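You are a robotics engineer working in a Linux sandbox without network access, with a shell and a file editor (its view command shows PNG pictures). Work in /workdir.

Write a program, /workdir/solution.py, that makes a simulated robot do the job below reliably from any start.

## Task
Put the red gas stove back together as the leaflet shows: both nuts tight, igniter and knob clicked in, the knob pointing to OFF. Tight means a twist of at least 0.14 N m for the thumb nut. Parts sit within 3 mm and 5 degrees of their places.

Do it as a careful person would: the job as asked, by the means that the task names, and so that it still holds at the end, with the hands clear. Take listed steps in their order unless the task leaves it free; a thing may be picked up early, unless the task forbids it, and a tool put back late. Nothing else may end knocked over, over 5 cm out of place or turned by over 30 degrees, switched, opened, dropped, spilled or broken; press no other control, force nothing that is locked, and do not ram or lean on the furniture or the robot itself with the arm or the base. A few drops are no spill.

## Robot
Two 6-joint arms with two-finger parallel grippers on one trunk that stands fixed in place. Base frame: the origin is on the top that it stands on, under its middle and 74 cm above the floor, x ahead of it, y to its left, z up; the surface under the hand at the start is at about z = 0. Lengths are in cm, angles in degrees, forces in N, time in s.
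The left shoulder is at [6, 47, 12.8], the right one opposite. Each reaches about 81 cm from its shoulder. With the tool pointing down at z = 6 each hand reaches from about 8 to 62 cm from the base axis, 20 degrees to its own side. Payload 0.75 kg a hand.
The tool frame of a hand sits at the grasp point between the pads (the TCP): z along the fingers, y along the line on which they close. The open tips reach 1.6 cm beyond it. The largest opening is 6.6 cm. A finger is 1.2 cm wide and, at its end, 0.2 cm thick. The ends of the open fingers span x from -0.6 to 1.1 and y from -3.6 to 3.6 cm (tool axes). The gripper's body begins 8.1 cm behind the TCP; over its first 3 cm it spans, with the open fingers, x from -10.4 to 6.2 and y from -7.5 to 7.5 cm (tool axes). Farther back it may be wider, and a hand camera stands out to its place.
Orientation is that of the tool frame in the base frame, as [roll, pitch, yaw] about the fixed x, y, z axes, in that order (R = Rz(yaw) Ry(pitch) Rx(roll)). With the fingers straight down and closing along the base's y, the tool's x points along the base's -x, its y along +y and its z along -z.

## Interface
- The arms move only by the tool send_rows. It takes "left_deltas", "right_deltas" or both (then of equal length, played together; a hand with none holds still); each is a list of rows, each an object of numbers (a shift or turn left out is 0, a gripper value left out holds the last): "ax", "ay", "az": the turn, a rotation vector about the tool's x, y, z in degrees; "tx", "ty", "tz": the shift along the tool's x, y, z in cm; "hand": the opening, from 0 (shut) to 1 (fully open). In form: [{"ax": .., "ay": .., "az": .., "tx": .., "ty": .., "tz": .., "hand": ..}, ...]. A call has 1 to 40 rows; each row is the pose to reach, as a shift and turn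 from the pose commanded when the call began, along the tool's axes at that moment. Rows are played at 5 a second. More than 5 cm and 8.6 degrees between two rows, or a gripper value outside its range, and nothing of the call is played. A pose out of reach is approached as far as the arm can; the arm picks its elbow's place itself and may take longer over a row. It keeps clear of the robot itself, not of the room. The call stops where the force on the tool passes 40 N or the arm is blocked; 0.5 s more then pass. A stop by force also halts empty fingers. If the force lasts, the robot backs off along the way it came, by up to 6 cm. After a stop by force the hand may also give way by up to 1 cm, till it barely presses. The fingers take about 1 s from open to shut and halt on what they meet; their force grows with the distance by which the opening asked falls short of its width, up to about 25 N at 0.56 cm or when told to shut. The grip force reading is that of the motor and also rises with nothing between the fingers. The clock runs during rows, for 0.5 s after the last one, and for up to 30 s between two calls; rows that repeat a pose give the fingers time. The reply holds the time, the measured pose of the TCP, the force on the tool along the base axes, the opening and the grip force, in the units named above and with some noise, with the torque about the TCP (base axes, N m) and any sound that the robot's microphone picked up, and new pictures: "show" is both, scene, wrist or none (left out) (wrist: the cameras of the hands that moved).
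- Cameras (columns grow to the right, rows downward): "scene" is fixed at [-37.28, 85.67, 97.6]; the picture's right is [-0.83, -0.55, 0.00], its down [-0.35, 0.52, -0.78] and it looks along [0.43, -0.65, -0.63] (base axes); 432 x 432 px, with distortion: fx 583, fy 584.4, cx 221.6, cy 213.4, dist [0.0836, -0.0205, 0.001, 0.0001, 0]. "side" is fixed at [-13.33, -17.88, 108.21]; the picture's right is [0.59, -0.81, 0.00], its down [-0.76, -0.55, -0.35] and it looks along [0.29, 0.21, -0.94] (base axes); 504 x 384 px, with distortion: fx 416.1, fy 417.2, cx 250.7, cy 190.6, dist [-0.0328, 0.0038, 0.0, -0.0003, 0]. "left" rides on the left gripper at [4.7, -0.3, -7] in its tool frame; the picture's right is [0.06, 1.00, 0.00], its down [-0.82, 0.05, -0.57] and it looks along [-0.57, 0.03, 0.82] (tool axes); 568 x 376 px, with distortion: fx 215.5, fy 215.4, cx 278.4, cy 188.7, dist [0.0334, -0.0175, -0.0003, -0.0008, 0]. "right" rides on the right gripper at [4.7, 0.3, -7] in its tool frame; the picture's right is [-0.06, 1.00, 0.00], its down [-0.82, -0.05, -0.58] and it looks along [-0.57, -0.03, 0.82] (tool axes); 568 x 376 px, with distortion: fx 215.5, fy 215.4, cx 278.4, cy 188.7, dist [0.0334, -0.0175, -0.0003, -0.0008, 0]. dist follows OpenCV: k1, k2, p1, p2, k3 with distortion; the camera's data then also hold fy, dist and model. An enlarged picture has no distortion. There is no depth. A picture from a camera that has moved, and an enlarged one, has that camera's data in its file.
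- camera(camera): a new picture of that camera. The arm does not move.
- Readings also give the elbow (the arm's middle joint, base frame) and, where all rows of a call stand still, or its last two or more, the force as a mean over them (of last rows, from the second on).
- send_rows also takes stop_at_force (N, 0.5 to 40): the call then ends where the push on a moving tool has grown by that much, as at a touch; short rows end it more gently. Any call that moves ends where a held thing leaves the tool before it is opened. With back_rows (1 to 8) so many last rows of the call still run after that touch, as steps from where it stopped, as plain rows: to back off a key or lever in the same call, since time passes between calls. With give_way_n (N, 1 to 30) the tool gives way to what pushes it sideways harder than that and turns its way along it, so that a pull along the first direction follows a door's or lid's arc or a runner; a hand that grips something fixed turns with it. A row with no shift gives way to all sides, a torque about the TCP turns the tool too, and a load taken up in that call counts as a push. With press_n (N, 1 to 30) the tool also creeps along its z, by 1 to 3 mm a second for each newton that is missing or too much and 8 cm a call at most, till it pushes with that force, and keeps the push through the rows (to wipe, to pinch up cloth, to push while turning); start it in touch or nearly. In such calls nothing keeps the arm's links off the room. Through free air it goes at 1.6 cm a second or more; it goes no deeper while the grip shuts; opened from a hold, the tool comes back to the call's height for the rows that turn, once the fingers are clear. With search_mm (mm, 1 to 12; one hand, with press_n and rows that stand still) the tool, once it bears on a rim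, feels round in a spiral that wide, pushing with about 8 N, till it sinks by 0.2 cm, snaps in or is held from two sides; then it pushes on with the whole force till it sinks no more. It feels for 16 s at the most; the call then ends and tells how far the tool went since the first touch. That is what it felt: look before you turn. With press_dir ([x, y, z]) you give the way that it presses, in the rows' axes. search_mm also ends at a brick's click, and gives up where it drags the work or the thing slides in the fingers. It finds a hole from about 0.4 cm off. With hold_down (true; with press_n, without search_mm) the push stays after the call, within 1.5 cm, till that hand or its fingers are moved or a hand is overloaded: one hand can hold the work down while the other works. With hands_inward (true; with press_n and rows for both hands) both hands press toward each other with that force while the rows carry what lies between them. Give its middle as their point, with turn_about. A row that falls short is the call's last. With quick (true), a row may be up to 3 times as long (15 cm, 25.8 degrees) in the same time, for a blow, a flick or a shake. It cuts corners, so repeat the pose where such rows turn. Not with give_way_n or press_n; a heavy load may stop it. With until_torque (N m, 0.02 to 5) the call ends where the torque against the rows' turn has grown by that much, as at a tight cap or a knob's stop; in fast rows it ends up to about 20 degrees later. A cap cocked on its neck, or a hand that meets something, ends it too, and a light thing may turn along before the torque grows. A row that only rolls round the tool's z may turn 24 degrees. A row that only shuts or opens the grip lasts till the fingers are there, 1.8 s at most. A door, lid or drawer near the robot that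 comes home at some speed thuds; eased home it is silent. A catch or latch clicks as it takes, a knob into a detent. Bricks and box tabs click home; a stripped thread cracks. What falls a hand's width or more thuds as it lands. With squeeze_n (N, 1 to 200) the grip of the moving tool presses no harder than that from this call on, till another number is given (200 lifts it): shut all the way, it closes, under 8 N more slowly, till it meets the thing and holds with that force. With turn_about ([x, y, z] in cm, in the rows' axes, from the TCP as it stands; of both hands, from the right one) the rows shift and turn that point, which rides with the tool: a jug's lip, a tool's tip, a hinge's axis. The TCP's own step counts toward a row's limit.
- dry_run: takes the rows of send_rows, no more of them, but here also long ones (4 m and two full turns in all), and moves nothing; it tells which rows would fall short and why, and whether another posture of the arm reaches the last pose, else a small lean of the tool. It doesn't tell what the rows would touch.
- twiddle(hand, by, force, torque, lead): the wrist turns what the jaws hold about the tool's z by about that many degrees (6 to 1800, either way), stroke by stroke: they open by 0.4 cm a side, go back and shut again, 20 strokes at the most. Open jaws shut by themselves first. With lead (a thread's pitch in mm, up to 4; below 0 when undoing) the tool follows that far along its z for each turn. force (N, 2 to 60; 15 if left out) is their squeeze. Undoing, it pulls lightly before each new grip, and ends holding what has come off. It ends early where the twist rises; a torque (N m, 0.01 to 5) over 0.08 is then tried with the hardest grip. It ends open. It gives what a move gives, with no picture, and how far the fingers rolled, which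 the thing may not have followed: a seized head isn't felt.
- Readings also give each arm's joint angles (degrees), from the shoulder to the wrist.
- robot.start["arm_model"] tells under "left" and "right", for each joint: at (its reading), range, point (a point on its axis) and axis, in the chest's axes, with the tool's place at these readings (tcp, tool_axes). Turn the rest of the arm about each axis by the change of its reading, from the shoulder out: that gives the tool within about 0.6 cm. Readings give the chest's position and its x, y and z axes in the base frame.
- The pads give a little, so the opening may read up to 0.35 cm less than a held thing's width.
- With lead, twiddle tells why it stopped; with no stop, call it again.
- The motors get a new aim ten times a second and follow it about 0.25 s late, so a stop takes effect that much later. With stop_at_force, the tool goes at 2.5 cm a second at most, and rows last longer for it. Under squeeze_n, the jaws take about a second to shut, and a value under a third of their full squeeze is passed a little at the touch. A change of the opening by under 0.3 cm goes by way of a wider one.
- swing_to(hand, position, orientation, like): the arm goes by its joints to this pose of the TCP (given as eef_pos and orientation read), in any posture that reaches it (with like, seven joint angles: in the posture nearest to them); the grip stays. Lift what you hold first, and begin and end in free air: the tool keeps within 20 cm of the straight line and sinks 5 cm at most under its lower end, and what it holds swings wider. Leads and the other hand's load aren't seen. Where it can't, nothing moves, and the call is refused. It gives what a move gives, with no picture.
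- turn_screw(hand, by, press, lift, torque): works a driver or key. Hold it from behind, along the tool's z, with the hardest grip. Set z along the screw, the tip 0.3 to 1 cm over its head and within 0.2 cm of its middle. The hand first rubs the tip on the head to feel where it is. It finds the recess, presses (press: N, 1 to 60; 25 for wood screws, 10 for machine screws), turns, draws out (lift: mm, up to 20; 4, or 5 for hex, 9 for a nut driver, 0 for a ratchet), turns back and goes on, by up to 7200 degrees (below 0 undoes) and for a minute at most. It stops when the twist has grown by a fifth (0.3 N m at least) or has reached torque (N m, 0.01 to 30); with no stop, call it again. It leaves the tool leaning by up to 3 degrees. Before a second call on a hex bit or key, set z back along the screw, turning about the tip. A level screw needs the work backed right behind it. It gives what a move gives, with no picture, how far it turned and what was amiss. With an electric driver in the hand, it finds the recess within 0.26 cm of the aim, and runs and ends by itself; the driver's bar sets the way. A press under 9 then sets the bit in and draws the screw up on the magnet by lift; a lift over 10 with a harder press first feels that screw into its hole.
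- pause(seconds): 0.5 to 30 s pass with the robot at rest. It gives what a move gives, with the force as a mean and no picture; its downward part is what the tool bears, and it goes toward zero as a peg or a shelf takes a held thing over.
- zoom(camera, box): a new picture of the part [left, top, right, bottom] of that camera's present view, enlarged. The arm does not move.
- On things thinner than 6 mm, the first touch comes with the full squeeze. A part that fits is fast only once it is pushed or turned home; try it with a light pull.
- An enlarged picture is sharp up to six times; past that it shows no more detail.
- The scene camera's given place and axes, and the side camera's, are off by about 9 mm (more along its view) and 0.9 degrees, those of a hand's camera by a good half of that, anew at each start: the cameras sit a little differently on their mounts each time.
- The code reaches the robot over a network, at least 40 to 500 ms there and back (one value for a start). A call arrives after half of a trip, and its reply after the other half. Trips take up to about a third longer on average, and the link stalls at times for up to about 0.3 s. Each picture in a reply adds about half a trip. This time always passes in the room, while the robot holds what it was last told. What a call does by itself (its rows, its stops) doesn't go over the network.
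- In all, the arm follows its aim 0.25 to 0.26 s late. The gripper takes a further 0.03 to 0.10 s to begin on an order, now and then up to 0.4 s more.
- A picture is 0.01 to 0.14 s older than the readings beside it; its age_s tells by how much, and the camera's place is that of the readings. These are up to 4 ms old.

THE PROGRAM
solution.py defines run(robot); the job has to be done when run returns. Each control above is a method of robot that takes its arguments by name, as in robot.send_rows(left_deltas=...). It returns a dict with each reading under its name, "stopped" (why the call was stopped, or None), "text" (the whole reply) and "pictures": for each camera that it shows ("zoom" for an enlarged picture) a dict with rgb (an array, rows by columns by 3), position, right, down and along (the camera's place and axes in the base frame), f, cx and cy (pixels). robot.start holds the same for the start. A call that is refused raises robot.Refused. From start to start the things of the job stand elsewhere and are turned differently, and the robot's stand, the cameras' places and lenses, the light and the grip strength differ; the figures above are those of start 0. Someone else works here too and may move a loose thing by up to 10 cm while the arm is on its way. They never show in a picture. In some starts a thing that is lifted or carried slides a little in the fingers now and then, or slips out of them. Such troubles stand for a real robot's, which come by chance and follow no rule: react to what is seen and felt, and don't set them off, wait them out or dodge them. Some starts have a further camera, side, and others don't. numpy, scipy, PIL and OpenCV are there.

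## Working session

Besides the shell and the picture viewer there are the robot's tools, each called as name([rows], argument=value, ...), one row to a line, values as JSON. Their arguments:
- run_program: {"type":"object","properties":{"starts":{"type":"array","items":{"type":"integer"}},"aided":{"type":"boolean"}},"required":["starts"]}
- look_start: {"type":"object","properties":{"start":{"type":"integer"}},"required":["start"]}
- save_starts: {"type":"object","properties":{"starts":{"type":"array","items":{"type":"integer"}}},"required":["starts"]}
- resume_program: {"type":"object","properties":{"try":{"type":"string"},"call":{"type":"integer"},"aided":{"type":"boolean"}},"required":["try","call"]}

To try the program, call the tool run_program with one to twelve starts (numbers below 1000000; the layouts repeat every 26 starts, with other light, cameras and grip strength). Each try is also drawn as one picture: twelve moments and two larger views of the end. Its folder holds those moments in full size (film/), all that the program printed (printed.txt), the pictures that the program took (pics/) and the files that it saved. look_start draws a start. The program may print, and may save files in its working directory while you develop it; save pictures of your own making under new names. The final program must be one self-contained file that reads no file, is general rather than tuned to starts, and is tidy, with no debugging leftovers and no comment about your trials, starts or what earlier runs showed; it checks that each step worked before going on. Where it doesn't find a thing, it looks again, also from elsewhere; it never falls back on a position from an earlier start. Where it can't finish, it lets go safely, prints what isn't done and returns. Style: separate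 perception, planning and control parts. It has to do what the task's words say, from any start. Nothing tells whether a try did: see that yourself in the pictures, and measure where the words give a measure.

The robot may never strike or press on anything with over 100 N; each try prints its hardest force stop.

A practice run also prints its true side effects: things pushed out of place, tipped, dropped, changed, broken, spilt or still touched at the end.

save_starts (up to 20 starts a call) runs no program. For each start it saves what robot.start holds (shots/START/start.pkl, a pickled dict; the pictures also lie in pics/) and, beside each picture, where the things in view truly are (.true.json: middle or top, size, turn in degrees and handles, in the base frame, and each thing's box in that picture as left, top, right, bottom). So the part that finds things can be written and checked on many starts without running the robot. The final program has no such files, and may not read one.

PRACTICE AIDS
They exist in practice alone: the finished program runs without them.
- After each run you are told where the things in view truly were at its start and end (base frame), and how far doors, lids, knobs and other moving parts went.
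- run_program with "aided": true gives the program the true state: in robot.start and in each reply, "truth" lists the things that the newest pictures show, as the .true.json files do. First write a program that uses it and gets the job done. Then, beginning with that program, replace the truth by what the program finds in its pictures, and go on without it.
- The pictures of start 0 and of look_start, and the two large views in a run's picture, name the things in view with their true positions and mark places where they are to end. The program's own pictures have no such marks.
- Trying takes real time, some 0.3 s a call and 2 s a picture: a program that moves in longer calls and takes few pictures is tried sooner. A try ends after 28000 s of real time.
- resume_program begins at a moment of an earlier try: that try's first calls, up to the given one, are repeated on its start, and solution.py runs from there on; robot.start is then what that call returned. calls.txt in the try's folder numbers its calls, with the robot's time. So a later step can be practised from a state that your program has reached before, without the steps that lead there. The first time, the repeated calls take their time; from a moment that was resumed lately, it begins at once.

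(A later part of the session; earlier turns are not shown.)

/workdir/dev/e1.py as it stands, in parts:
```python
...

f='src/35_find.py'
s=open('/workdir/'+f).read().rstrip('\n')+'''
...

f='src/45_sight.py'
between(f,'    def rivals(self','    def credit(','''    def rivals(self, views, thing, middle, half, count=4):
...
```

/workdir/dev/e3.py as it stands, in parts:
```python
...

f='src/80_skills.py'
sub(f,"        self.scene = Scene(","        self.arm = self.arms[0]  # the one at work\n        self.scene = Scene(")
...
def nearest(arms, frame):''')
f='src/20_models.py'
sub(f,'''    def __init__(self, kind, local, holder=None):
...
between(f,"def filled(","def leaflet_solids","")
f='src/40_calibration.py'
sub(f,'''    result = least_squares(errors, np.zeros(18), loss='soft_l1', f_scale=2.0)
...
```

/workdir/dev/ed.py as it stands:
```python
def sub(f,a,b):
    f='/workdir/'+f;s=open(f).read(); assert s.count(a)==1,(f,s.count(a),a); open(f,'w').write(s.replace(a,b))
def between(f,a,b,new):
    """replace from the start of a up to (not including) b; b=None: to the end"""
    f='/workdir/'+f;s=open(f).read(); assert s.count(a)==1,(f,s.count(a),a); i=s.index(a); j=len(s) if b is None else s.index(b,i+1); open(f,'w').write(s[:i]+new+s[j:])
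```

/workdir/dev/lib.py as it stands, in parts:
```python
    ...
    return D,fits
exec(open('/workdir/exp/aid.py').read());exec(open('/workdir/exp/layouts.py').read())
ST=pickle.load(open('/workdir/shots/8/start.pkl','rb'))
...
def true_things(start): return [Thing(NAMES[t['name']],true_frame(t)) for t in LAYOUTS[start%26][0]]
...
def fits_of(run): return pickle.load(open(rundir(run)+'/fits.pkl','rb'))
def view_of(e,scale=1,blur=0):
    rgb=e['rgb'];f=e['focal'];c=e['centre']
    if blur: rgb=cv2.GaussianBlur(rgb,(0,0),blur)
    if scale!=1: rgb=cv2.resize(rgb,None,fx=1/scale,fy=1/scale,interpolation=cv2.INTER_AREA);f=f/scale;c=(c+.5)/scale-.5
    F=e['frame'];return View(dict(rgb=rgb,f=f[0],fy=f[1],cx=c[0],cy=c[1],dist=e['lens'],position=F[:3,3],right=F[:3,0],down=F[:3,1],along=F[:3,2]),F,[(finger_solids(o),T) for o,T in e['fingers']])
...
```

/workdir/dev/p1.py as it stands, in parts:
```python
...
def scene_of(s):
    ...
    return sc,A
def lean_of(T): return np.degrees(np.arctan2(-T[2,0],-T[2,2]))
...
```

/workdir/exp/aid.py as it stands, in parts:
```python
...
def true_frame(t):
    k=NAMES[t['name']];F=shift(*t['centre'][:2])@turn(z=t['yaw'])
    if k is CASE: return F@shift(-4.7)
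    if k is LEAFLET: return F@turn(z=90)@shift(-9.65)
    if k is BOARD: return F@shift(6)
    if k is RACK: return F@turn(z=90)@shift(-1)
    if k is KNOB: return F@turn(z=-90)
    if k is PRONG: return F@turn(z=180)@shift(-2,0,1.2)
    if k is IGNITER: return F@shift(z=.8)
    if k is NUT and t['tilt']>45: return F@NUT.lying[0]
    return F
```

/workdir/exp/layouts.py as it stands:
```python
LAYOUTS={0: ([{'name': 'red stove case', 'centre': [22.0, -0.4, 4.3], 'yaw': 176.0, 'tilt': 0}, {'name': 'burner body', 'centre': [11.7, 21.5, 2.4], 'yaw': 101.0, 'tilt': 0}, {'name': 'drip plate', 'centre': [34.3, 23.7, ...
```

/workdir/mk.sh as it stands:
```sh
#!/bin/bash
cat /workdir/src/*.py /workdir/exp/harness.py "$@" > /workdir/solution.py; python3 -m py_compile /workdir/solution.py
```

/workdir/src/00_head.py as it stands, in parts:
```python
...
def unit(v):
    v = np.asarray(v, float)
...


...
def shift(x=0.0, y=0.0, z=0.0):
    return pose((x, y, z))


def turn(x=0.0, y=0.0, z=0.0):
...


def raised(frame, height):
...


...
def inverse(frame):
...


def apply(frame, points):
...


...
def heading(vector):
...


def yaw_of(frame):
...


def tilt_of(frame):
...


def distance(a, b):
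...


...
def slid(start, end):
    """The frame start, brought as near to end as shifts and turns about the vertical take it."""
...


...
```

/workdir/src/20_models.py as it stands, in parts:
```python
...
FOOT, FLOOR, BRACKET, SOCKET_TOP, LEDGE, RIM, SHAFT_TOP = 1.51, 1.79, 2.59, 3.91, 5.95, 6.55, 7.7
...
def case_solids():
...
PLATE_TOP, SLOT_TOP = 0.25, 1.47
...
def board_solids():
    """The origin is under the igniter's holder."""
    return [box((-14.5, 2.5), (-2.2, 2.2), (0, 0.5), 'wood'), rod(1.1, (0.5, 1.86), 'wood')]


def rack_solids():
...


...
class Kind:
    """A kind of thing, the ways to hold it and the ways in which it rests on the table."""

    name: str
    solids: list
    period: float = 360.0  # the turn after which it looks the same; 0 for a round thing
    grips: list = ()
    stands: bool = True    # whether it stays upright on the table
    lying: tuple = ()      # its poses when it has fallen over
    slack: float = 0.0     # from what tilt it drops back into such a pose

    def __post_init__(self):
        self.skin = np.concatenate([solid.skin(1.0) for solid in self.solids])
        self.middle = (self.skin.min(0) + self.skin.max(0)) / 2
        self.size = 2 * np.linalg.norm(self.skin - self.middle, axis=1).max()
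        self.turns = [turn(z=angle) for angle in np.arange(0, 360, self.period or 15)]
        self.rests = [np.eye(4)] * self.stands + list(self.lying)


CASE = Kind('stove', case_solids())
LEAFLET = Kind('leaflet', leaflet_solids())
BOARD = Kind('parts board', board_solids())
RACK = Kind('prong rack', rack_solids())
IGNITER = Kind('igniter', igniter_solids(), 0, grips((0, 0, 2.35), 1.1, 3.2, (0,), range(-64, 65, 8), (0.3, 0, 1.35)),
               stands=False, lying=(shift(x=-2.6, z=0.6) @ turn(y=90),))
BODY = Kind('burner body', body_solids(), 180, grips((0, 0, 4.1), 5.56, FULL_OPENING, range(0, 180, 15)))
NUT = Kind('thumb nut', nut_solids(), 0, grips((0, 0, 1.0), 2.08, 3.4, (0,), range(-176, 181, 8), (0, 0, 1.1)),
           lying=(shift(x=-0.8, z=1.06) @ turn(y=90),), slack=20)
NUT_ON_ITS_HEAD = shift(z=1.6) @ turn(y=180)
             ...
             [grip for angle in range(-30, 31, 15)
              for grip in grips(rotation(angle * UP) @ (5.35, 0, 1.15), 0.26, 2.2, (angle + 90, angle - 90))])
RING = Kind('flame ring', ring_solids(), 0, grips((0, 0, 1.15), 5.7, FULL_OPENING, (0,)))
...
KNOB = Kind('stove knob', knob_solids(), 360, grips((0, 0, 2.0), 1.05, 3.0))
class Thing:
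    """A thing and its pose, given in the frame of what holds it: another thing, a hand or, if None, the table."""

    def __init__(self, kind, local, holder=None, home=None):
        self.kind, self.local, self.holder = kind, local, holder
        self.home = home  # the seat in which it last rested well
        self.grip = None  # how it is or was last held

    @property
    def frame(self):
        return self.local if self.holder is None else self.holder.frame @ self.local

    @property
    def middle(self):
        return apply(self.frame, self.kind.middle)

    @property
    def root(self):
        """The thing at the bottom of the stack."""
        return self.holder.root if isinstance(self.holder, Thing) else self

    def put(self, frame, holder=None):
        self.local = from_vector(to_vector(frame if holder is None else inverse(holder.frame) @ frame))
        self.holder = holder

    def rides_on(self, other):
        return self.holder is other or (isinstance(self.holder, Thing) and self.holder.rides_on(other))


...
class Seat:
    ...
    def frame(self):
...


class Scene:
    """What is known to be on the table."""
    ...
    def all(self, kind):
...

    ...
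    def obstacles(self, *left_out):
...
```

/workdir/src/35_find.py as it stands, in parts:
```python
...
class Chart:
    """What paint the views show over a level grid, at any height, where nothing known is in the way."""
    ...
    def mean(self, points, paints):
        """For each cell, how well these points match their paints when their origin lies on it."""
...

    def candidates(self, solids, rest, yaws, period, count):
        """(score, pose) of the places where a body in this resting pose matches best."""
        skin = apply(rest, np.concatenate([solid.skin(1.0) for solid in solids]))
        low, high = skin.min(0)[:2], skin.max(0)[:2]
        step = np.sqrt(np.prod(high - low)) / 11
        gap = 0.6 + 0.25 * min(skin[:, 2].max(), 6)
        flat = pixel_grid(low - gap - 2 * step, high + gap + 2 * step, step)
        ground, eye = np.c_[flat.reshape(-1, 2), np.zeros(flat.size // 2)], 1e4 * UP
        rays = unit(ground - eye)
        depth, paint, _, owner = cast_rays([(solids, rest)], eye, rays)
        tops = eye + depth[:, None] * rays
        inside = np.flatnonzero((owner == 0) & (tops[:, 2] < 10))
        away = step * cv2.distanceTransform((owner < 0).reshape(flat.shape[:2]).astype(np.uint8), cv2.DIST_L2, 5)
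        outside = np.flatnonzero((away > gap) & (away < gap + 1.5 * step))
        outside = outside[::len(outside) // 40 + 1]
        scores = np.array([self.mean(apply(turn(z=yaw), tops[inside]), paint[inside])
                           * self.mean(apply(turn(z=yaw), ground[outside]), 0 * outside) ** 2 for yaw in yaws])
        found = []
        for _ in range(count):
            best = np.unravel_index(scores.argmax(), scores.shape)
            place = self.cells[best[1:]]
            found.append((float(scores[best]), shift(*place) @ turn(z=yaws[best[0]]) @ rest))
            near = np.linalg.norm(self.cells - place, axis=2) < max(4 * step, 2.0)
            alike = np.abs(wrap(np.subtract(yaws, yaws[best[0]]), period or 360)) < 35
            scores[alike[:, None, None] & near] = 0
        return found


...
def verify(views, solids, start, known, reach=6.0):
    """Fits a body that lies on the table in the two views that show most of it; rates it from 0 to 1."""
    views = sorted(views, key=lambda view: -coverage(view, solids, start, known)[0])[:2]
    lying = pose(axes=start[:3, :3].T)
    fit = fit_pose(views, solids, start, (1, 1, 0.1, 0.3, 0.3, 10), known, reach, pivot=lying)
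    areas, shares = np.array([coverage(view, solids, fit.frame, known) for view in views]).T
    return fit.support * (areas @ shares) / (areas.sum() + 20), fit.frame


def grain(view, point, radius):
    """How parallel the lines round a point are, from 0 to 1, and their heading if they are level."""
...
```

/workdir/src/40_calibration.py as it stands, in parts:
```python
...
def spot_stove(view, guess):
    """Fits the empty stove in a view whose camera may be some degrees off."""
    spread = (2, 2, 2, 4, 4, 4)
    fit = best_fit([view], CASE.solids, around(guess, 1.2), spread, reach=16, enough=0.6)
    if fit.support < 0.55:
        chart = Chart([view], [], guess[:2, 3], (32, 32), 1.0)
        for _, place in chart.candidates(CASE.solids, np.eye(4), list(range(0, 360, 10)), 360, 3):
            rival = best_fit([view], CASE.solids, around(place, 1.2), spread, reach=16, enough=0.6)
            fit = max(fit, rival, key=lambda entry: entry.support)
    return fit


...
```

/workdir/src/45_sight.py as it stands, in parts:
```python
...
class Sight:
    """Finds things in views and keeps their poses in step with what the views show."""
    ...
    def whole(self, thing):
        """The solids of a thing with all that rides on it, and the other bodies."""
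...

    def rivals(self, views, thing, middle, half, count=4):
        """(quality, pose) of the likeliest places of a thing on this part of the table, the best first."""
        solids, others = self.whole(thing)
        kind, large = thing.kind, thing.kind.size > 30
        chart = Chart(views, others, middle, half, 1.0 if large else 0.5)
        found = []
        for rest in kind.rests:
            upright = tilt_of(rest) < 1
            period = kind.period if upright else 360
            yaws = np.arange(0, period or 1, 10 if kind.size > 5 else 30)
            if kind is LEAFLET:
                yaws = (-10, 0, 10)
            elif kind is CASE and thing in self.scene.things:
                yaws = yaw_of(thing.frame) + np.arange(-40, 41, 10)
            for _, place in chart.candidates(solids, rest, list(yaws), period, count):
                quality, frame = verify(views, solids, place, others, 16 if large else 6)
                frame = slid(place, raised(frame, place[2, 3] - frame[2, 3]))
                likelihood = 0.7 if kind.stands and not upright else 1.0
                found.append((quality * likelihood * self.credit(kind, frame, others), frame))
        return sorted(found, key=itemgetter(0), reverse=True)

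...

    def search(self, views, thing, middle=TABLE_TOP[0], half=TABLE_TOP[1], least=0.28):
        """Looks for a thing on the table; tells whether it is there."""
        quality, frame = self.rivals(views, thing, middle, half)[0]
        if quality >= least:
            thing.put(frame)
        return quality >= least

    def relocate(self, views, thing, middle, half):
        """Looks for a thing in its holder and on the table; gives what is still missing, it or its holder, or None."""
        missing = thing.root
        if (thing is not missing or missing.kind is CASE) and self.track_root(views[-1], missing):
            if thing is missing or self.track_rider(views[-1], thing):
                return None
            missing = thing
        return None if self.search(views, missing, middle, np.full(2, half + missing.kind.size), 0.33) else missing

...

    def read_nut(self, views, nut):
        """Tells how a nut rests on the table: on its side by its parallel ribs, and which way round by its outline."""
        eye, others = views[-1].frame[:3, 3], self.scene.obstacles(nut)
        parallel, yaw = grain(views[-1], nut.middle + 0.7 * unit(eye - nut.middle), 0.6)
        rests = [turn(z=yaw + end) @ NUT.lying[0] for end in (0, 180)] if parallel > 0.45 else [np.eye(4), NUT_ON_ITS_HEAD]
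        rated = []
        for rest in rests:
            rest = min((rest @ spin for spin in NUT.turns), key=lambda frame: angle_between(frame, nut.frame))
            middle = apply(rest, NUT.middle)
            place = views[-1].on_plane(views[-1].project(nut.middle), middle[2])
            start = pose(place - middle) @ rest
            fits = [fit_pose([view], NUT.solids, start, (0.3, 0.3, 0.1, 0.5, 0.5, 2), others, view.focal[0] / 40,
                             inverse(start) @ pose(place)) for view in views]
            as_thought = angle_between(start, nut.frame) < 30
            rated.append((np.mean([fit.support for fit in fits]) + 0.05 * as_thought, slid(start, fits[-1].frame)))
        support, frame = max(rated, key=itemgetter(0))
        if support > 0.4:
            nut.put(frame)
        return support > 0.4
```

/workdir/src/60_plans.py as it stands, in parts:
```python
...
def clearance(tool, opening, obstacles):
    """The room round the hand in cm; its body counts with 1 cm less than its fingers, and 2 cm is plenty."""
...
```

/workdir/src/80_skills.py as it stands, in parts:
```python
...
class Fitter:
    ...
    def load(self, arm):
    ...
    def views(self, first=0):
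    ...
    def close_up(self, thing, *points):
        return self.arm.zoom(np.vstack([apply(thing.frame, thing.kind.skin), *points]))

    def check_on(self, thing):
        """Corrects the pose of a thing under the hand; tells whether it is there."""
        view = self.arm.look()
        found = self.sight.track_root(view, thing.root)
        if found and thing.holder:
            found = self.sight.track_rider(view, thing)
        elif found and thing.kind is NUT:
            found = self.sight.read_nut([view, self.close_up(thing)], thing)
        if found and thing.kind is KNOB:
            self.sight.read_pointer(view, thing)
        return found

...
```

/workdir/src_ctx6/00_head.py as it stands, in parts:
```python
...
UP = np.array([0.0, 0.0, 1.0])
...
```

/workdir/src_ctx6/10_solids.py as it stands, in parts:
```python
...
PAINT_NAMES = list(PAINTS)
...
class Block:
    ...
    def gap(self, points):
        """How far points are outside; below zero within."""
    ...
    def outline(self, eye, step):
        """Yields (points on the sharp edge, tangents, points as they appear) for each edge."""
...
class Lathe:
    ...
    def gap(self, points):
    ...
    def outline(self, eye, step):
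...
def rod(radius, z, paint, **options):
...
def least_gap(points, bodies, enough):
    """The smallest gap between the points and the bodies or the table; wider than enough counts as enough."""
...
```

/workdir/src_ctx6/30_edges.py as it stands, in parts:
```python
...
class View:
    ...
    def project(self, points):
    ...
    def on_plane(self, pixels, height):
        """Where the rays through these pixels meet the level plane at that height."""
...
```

```bash
cd /workdir/dev && cat > p4.py <<'EOF'
from p1 import *
sc,A=scene_of(12);n=sc.all(NUT)[1]
print([(t.kind.name,t.frame[:2,3].round(1),round(yaw_of(t.frame))) for t in sc.things])
for g in NUT.grips:
    l=lean_of(g.tool)
    if abs(l)<25: print(round(l),np.array([clearance(n.frame@s@g.tool,g.gape,sc.obstacles(n)) for s in NUT.turns]).round(1))
for t in sc.things:
    print(t.kind.name,round(least_gap(apply(n.frame,NUT.skin)+.01*UP,[(t.kind.solids,t.frame)],5),2),round(min(s.gap(apply(inverse(t.frame),n.middle[None])).min() for s in t.kind.solids),2))
print(LAYOUTS[12][0])
EOF
OMP_NUM_THREADS=1 python3 p4.py | cut -c1-1500; ls ../shots | head -40 | tr '\n' ' '
```

```text
[('stove', array([39.3, -2.6]), -95), ('burner body', array([18.9, 14.4]), 4), ('drip plate', array([41.7, 26.5]), -89), ('flame ring', array([24.4, 40.5]), -171), ('burner cap', array([12.5, -5.9]), -12), ('igniter', array([ 30.2, -45. ]), -90), ('stove knob', array([ 22.2, -19.6]), 127), ('thumb nut', array([ 12.7, -22.5]), 127), ('thumb nut', array([ 29.6, -31.2]), -149), ('prong rack', array([ 44.7, -33.2]), 7), ('parts board', array([ 30.3, -45. ]), -90), ('leaflet', array([53.2, -5. ]), 0), ('pan prong', array([ 45.4, -39.1]), 7), ('pan prong', array([ 45. , -35.2]), 7), ('pan prong', array([ 44.5, -31.2]), 7), ('pan prong', array([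 44. , -27.2]), 7)]
-24 [-0.  -0.  -0.  -0.8 -0.4 -0.8 -0.  -0.  -0.2 -0.8 -1.1 -0.7 -1.6 -3.4 -2.6 -3.4 -2.3 -2.3 -1.4 -0.  -0.  -0.  -0.  -0. ]
-16 [-0.  -0.  -0.  -0.  -0.  -0.  -0.  -0.  -0.  -0.  -0.  -0.  -0.5 -1.7 -1.7 -1.6 -0.5 -0.5 -0.5 -0.  -0.  -0.  -0.  -0. ]
-8 [-0.  -0.  -0.  -0.  -0.  -0.  -0.  -0.  -0.  -0.  -0.  -0.  -0.  -0.  -0.  -0.  -0.2 -0.   0.  -0.  -0.  -0.  -0.  -0. ]
0 [-0. -0. -0. -0. -0. -0. -0. -0. -0. -0. -0. -0. -0. -0. -0. -0. -0. -0. -0. -0. -0. -0. -0. -0.]
8 [-0.1 -0.1 -0.1 -0.1 -0.1 -0.  -0.  -0.  -0.1 -0.1 -0.1 -0.1 -0.1 -0.1 -0.1 -0.1 -0.1 -0.1 -0.1 -0.1 -0.1 -0.1 -0.1 -0.1]
16 [-0.2 -0.2 -0.2 -0.2 -0.1 -0.1  0.  -0.1 -0.1 -0.2 -0.2 -0.2 -0.2 -0.2 -0.2 -0.2 -0.2 -0.2 -0.2 -0.2 -0.2 -0.2 -0.2 -0.2]
24 [-0.2 -0.5 -0.6 -0.6 -0.6 -0.6 -0.6 -0.1 -0.2 -0.2 -0.2 -0.2 -0.2 -0.2 -0.2 -0.2 -0.2 -0.2 -0.2 -0.2 -0.2 -0.2 -0.2 -0.2]
stove 0.0 9.78
burner body 0.0 39.04
drip plate 0.0 38.46
flame ring 0.0 68.99
burner cap 0.0 27.74
igniter 0.0 13.25
stove knob 0.0 11.96
thumb nut 0.0 17.95
thumb nut -0.01 0.33
prong rack 0.0 12.25
parts board -0.14 0.3
leaflet 0.0 21.53
pan prong 0.0 12.73
pan prong 0.0 12.81
pan prong 0.0 12.8
pan prong 0.0 12.79
[{'name': 'red stove case', 'centre': [38.9, -7.3, 4.3], 'yaw': -95.0, 'tilt': 0}, {'name': 'burner body', 'centre': [18.9, 14.4, 2.4], 'yaw': 4.0, 'tilt': 0}, {'name': 'drip plate', 'centre': [41.7, 26.5, 1.0], 'yaw': -89.0, 'tilt': 0}, {'name': 'flame ring', 'centre': [24.4, 40.5, 0.9], 'yaw': -171.0, 'tilt': 0}, {'name': 'burner cap', 'centre': [12.5, -5.9, 0.8], 'yaw': -12.0, 'tilt': 0}, {'name': 'pan prong', 'centre': [46.0, -27.0, 3.4], 'yaw': -173.0, 'tilt': 0}, {'name': 'pan prong', 'centre': [46.5, -31.0, 3.4], 'yaw': -173.0, 'tilt': 0}, {'name': 'pan prong', 'centre': [47.0, -35.0, 3.4], 'yaw':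 -173.0, 'tilt': 0}, {'name': 'pan prong', 'centre': [47.4, -38.9, 3.4], 'yaw': -173.0, 'tilt': 0}, {'name': 'igniter', 'centre': [30.2, -45.0, 3.6], 'yaw': -90.0, 'tilt': 0}, {'name': 'stove knob', 'centre': [22.2, -19.6, 1.4], 'yaw': -143.0, 'tilt': 0}, {'name': 'thumb nut', 'centre': [12.7, -22.5, 0.8], 'yaw': 127.0, 'tilt': 0}, {'name': 'thumb nut', 'centre': [29.6, -31.2, 1.4], 'yaw': -149.0, 'tilt': 0}, {'name': 'prong rack', 'centre': [45.7, -33.1, 1.2], 'yaw': -83.0, 'tilt': 0}, {'name': 'parts board', 'centre': [30.3, -39.0, 1.0], 'yaw': -90.0, 'tilt': 0}, {'name': 'leaflet', 'centre': [62.9, -5.0, 13.3], 'yaw': -90.0, 'tilt': 0}]
0 1 10 1008 11 12 123456 13 14 15 16 17 18 19 2 20 21 22 23 24 25 26 3 34 4 5 5555 6 60 7 77777 8 9 
```

```bash
cd /workdir/dev && cat > p5.py <<'EOF'
from lib import *
import collections,json
Z=collections.defaultdict(list)
for s in range(26):
    for t in LAYOUTS[s][0]: Z[t['name']].append((t['centre'][2],t['tilt'],s))
for k,v in Z.items():
    m=collections.Counter((a,b) for a,b,_ in v).most_common(1)[0][0];print(k,m,[x for x in v if x[:2]!=m])
for s in range(26):
    T=true_things(s);b=[t for t in T if t.kind is BOARD][0]
    print(s,[ (t.kind.name[-4:],apply(inverse(b.frame),t.frame[:3,3])[:2].round(1).tolist()) for t in T if t.kind in (NUT,KNOB) and distance(t.frame[:2,3],apply(b.frame,(-6,0,0))[:2])<12],end='; ')
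EOF
OMP_NUM_THREADS=1 python3 p5.py | cut -c1-2500; ls ../runs | grep -E "01[3-7]" | tr '\n' ' '; ls ../shots/12/pics
```

```text
red stove case (4.3, 0) []
burner body (2.4, 0) []
drip plate (1.0, 0) []
flame ring (0.9, 0) []
burner cap (0.8, 0) []
pan prong (3.4, 0) []
igniter (3.6, 0) []
stove knob (1.4, 0) []
thumb nut (0.8, 0) [(1.0, 90, 11), (1.4, 0, 12), (1.0, 90, 25)]
prong rack (1.2, 0) []
parts board (1.0, 0) []
leaflet (13.3, 0) []
0 [('knob', [-9.5, -7.0])]; 1 []; 2 []; 3 [('knob', [-6.7, -11.1])]; 4 [(' nut', [4.7, 4.5])]; 5 [(' nut', [-16.0, -5.8])]; 6 []; 7 []; 8 []; 9 [(' nut', [-11.2, -9.9])]; 10 []; 11 [(' nut', [-9.1, 4.3])]; 12 [(' nut', [-13.8, -0.7])]; 13 [('knob', [-10.6, -10.1])]; 14 []; 15 []; 16 []; 17 []; 18 []; 19 [(' nut', [-9.1, 9.9])]; 20 []; 21 []; 22 [(' nut', [-3.7, -9.7])]; 23 []; 24 []; 25 [(' nut', [-8.8, -4.3]), (' nut', [-2.5, -9.5])]; 
013_start0 013_start1 013_start8 014_start0 014_start1 014_start8 015_start130 015_start131 015_start132 015_start133 015_start134 015_start135 015_start136 015_start137 015_start138 015_start139 015_start140 015_start143 016_start137 017_start135 017_start144 017_start145 017_start146 017_start147 017_start148 017_start149 017_start150 017_start151 017_start153 017_start154 017_start156 000_left.json
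000_left.png
000_left.true.json
000_right.json
000_right.png
000_right.true.json
000_scene.json
000_scene.png
000_scene.true.json
000_side.json
000_side.png
000_side.true.json
```

look_start(start=12)

```text
time_s: 0.0
left_eef_pos: [29.03, 1.45, 24.31]
left_orientation: [179.3, -0.4, 180.0]
left_ft_force: [-0.8, 1.9, -1.3]
left_wrist_torque: [-0.05, -0.04, -0.02]
left_width: 6.62
left_grasp_force: 0.0
left_joint angles: [63.2, 40.8, 0.0, 24.2, 0.0, 115.8, 63.1]
left_elbow: [16.96, 25.19, 31.64]
right_eef_pos: [39.19, -35.94, 27.34]
right_orientation: [-179.7, -0.6, 180.0]
right_ft_force: [0.0, -0.8, -0.4]
right_wrist_torque: [0.0, -0.06, 0.02]
right_width: 6.61
right_grasp_force: 0.1
right_joint angles: [18.5, -0.8, 0.0, 82.3, -0.1, 99.2, 18.4]
right_elbow: [11.06, -45.3, 43.29]
chest position: [0.02, 0.0, 12.8]
chest axes: [[1.0, 0.0, 0.0], [0.0, 1.0, 0.0], [0.0, 0.0, 1.0]]
pictures: runs/019_start12/pics/000_scene.png, runs/019_start12/pics/000_right.png, runs/019_start12/pics/000_left.png, runs/019_start12/pics/000_side.png
```

View /workdir/shots/12/pics/000_right.png

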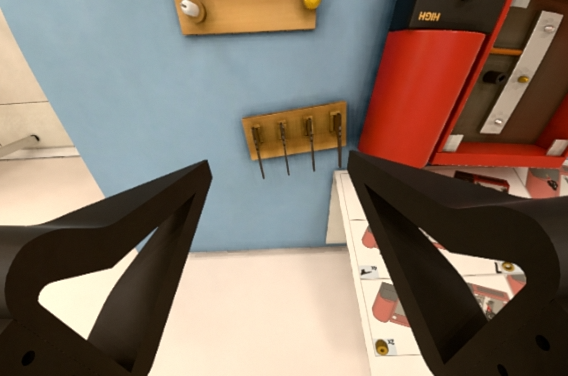

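```bash
cd /workdir/dev && python3 - <<'EOF'
import json,glob
for f in glob.glob('/workdir/shots/12/pics/*.true.json'):
    T=json.load(open(f));T=T if isinstance(T,list) else T.get('things',T)
    print(f[-20:],[t for t in T if 'nut' in t['name'] or 'board' in t['name']])
EOF
```

```text
s/000_side.true.json [{'name': 'thumb nut', 'centre': [12.7, -22.5, 0.8], 'size': [2.2, 2.1, 1.6], 'yaw': 127.0, 'tilt': 0, 'foot_top_z': [0.0, 1.6], 'box': [312, 239, 320, 246]}, {'name': 'thumb nut', 'centre': [29.6, -31.2, 1.4], 'size': [2.2, 2.1, 1.6], 'yaw': -149.0, 'tilt': 0, 'foot_top_z': [0.6, 2.2], 'box': [362, 197, 370, 206]}, {'name': 'parts board', 'centre': [30.3, -39.0, 1.0], 'size': [17.0, 4.4, 1.9], 'yaw': -90.0, 'tilt': 0, 'foot_top_z': [0.0, 1.9], 'box': [361, 192, 419, 229]}]
/000_scene.true.json [{'name': 'thumb nut', 'centre': [12.7, -22.5, 0.8], 'size': [2.2, 2.1, 1.6], 'yaw': 127.0, 'tilt': 0, 'foot_top_z': [0.0, 1.6], 'box': [292, 204, 300, 212]}, {'name': 'thumb nut', 'centre': [29.6, -31.2, 1.4], 'size': [2.2, 2.1, 1.6], 'yaw': -149.0, 'tilt': 0, 'foot_top_z': [0.6, 2.2], 'box': [256, 158, 264, 167]}, {'name': 'parts board', 'centre': [30.3, -39.0, 1.0], 'size': [17.0, 4.4, 1.9], 'yaw': -90.0, 'tilt': 0, 'foot_top_z': [0.0, 1.9], 'box': [251, 129, 292, 169]}]
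/000_right.true.json [{'name': 'thumb nut', 'centre': [12.7, -22.5, 0.8], 'size': [2.2, 2.1, 1.6], 'yaw': 127.0, 'tilt': 0, 'foot_top_z': [0.0, 1.6]}, {'name': 'thumb nut', 'centre': [29.6, -31.2, 1.4], 'size': [2.2, 2.1, 1.6], 'yaw': -149.0, 'tilt': 0, 'foot_top_z': [0.6, 2.2], 'box': [302, -17, 322, 10]}, {'name': 'parts board', 'centre': [30.3, -39.0, 1.0], 'size': [17.0, 4.4, 1.9], 'yaw': -90.0, 'tilt': 0, 'foot_top_z': [0.0, 1.9], 'box': [172, -19, 317, 35]}]
s/000_left.true.json [{'name': 'thumb nut', 'centre': [12.7, -22.5, 0.8], 'size': [2.2, 2.1, 1.6], 'yaw': 127.0, 'tilt': 0, 'foot_top_z': [0.0, 1.6]}, {'name': 'thumb nut', 'centre': [29.6, -31.2, 1.4], 'size': [2.2, 2.1, 1.6], 'yaw': -149.0, 'tilt': 0, 'foot_top_z': [0.6, 2.2], 'box': [8, 83, 35, 102]}, {'name': 'parts board', 'centre': [30.3, -39.0, 1.0], 'size': [17.0, 4.4, 1.9], 'yaw': -90.0, 'tilt': 0, 'foot_top_z': [0.0, 1.9], 'box': [-28, 77, 50, 116]}]
```

```bash
cd /workdir/dev && cat > e4.py <<'EOF'
from ed import *
f='src/20_models.py'
sub(f,"    slack: float = 0.0     # from what tilt it drops back into such a pose\n","    slack: float = 0.0     # from what tilt it drops back into such a pose\n    ledge: tuple = ()      # height and paint of a level face on which small things may rest\n")
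sub(f,"CASE = Kind('stove', case_solids())","CASE = Kind('stove', case_solids(), ledge=(FLOOR, 'floor'))")
sub(f,"BOARD = Kind('parts board', board_solids())","BOARD = Kind('parts board', board_solids(), ledge=(0.55, 'wood'))")
sub(f,"RACK = Kind('prong rack', rack_solids())","RACK = Kind('prong rack', rack_solids(), ledge=(1.12, 'wood'))")
sub(f,"(0, 0.5), 'wood'), rod(1.1, (0.5, 1.86), 'wood')","(0, 0.55), 'wood'), rod(1.1, (0.55, 1.86), 'wood')")
sub(f,"FULL_OPENING, range(0, 180, 15)))","FULL_OPENING, range(0, 180, 15)),\n            ledge=(0.26, 'cast'))")
sub(f,"0.26, 2.2, (angle + 90, angle - 90))])","0.26, 2.2, (angle + 90, angle - 90))],\n             ledge=(PLATE_TOP, 'steel'))")
sub(f,'''    @property
    def root(self):''','''    @property
    def skin(self):
        return apply(self.frame, self.kind.skin)

    @property
    def root(self):''')
for f in ('src/80_skills.py',):
    s=open('/workdir/'+f).read().replace('apply(thing.frame, thing.kind.skin)','thing.skin');open('/workdir/'+f,'w').write(s)
f='src/35_find.py'
sub(f,'''    def candidates(self, solids, rest, yaws, period, count):
        """(score, pose) of the places where a body in this resting pose matches best."""''','''    def candidates(self, solids, rest, yaws, period, count, grounds=('table',)):
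        """The poses at which a body that rests like this, with these paints round it, matches best."""''')
sub(f,"np.c_[flat.reshape(-1, 2), np.zeros(flat.size // 2)], 1e4 * UP","np.c_[flat.reshape(-1, 2), np.full(flat.size // 2, skin[:, 2].min())], 1e4 * UP")
sub(f,"gap = 0.6 + 0.25 * min(skin[:, 2].max(), 6)","gap = 0.6 + 0.25 * min(np.ptp(skin[:, 2]), 6)")
between(f,"        scores = np.array([self.mean","            near = ",'''
        def score(spin):
            setting = sum(self.mean(apply(spin, ground[outside]), np.full(len(outside), PAINT_NAMES.index(name)))
                          for name in grounds)
            return self.mean(apply(spin, tops[inside]), paint[inside]) * np.minimum(setting, 1) ** 2

        scores, found = np.array([score(turn(z=yaw)) for yaw in yaws]), []
        for _ in range(count):
            best = np.unravel_index(scores.argmax(), scores.shape)
            place = self.cells[best[1:]]
            found.append(shift(*place) @ turn(z=yaws[best[0]]) @ rest)
''')
sub('src/40_calibration.py',"for _, place in chart.candidates","for place in chart.candidates")
f='src/45_sight.py'
between(f,'    def rivals(self','    def search(','''    def levels(self, views, thing, middle, half):
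        """Yields (chart, height, paints) for the table and, for a thing that may tumble, the ledges on it."""
        yield Chart(views, self.whole(thing)[1], middle, half, 1.0 if thing.kind.size > 30 else 0.5), 0.0, ['table']
        for owner in self.scene.things if thing.kind.lying else ():
            reach = owner.kind.size / 2
            if owner.kind.ledge and (np.abs(owner.middle[:2] - middle) < np.add(half, reach)).all():
                family = [other for other in self.scene.things if other.root is owner.root]
                chart = Chart(views, self.scene.obstacles(thing, *family), owner.middle[:2], (reach, reach), 0.5)
                height, paint = owner.kind.ledge
                yield chart, owner.frame[2, 3] + height, ['floor' if owner.root.kind is CASE else 'table', paint]

    def yaws(self, thing, period):
        """The turns worth trying: the leaflet faces the robot, and the stove, once found, is not turned round."""
        if thing.kind is LEAFLET:
            return -10, 0, 10
        if thing.kind is CASE and thing in self.scene.things:
            return yaw_of(thing.frame) + np.arange(-40, 41, 10)
        return np.arange(0, period or 1, 10 if thing.kind.size > 5 else 30)

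    def rivals(self, views, thing, middle, half):
        """(quality, pose) of the likeliest places of a thing on this part of the table, the best first."""
        kind, (solids, others), found = thing.kind, self.whole(thing), []
        for (chart, height, paints), rest in itertools.product(self.levels(views, thing, middle, half), kind.rests):
            upright = tilt_of(rest) < 1
            period = kind.period if upright else 360
            for place in chart.candidates(solids, raised(rest, height), self.yaws(thing, period), period, 4, paints):
                if self.credit(kind, place, others):
                    quality, frame = verify(views, solids, place, others, 16 if kind.size > 30 else 6)
                    frame = slid(place, raised(frame, place[2, 3] - frame[2, 3]))
                    likelihood = (0.7 if kind.stands and not upright else 1.0) * (0.8 if height else 1.0)
                    found.append((quality * likelihood * self.credit(kind, frame, others), frame))
        return sorted(found, key=itemgetter(0), reverse=True)

    def credit(self, kind, frame, others):
        """How credible a place is: not in the air or in something else, and hardly where the thing was missed."""
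        middle, foot = apply(frame, kind.middle), apply(frame, kind.skin)[:, 2].min()
        room = min(0.6, 0.8 * (middle[2] - foot))
        if kind.size < 30 and (least_gap(middle[None], others, room) < room
                               or least_gap(np.array([[*middle[:2], foot - 0.1]]), others, 0.1) > 0):
            return 0.0
        return 0.5 ** sum(other is kind and distance(apply(place, kind.middle), middle) < 1.5
                          for other, place in self.refuted)

''')
between(f,'        quality, frame = self.rivals(','    def relocate','''        for quality, frame in self.rivals(views, thing, middle, half)[:1]:
            if quality >= least:
                thing.put(frame)
                return True
        return False

''')
sub(f,"            middle = apply(rest, NUT.middle)\n            place = views[-1].on_plane(views[-1].project(nut.middle), middle[2])\n","            middle = apply(rest, NUT.middle)\n            place = views[-1].on_plane(views[-1].project(nut.middle), nut.skin[:, 2].min() + middle[2])\n")
sub(f,"            place = views[-1].on_plane(views[-1].project(nut.middle), nut.skin[:, 2].min() + middle[2])\n","            place = close.on_plane(close.project(nut.middle), nut.skin[:, 2].min() + middle[2])\n")
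sub(f,'''        eye, others = views[-1].frame[:3, 3], self.scene.obstacles(nut)
        parallel, yaw = grain(views[-1], nut.middle + 0.7 * unit(eye - nut.middle), 0.6)
        rests = [turn(z=yaw + end) @ NUT.lying[0] for end in (0, 180)] if parallel > 0.45 else [np.eye(4), NUT_ON_ITS_HEAD]
        rated = []
        for rest in rests:''','''        parallel, yaw = grain(close, nut.middle + 0.7 * unit(close.frame[:3, 3] - nut.middle), 0.6)
        lying, others, rated = [turn(z=yaw + end) @ NUT.lying[0] for end in (0, 180)], self.scene.obstacles(nut), []
        for rest in lying if parallel > 0.45 else (np.eye(4), NUT_ON_ITS_HEAD):''')
sub(f,"def read_nut(self, views, nut):","def read_nut(self, whole, close, nut):")
sub(f,"for view in views]\n            as_thought","for view in (whole, close)]\n            as_thought")
sub(f,'"""Tells how a nut rests on the table: on its side by its parallel ribs, and which way round by its outline."""','"""Finds out how a loose nut rests: on its side by its parallel ribs, and which way round by its outline."""')
sub('src/80_skills.py',"self.sight.read_nut([view, self.close_up(thing)], thing)","self.sight.read_nut(view, self.close_up(thing), thing)")
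sub('/exp/harness.py',"    if k is NUT and t['tilt']>45: return F@NUT.lying[0]\n","    if k is NUT and t['tilt']>45: return F@NUT.lying[0]\n    if k is NUT: return raised(F,t['centre'][2]-.8)\n") if "NUT.lying" in open('/workdir/exp/harness.py').read() else sub('/exp/aid.py',"    if k is NUT and t['tilt']>45: return F@NUT.lying[0]\n","    if k is NUT and t['tilt']>45: return F@NUT.lying[0]\n    if k is NUT: return raised(F,t['centre'][2]-.8)\n")
EOF
python3 e4.py; OMP_NUM_THREADS=1 python3 p1.py 12 22 9 17; cat > n9.py <<'EOF'
from lib import *
for run,ns in (('015_start136',(23,24,21,22,20)),('017_start144',(48,49,46,47,45))):
    for e in fits_of(run):
        if e['n'] in ns and 'nut' in e['name']:
            sc=Scene([np.array([6,47,12.8])]);n=Thing(NUT,e['fit']);sc.things=[n];S=Sight(sc);v=view_of(e);w=view_of(e,v.focal[0]/215)
            ok=S.read_nut(w,v,n);print(e['n'],ok,round(tilt_of(n.frame)),round(heading(n.frame[:3,2])),n.middle)
EOF
OMP_NUM_THREADS=1 python3 n9.py
```

```text
12 ig:R0 bo:L16 nu:R0 nu:R0 pl:L0 ri:L16 ca:R0 pr:R-32(8) pr:R-16 pr:R0 pr:R0 kn:R0 16s
22 ig:R0 bo:L8 nu:R0 nu:R0(5) pl:L0 ri:L8 ca:R0 pr:R-8L0 pr:R-8 pr:R0 pr:R0 kn:R0 15s
 9 ig:R8 bo:L0 nu:R0 nu:R0L0 pl:L0 ri:L0 ca:R8 pr:R0L0 pr:R-16 pr:R0 pr:R0 kn:R-24 41s
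17 ig:R0 bo:L0 nu:R0 nu:L0 pl:L0 ri:L0 ca:L8 pr:R0L0 pr:R0L0 pr:R16 pr:R0 kn:R0 23s
20 True 0 0 [ 19.973 -17.908   0.774]
21 True 0 0 [ 19.961 -17.901   0.838]
22 True 90 15 [ 21.128 -16.454   1.117]
23 True 90 15 [ 21.356 -16.202   0.645]
24 True 90 16 [ 21.328 -16.23    0.68 ]
45 True 0 0 [ 40.25  -20.066   0.726]
46 True 0 0 [ 40.181 -20.027   0.691]
47 True 0 0 [ 40.184 -20.027   0.695]
48 True 180 36 [ 44.598 -19.413   0.83 ]
49 True 180 2 [ 44.63  -19.416   0.799]
```

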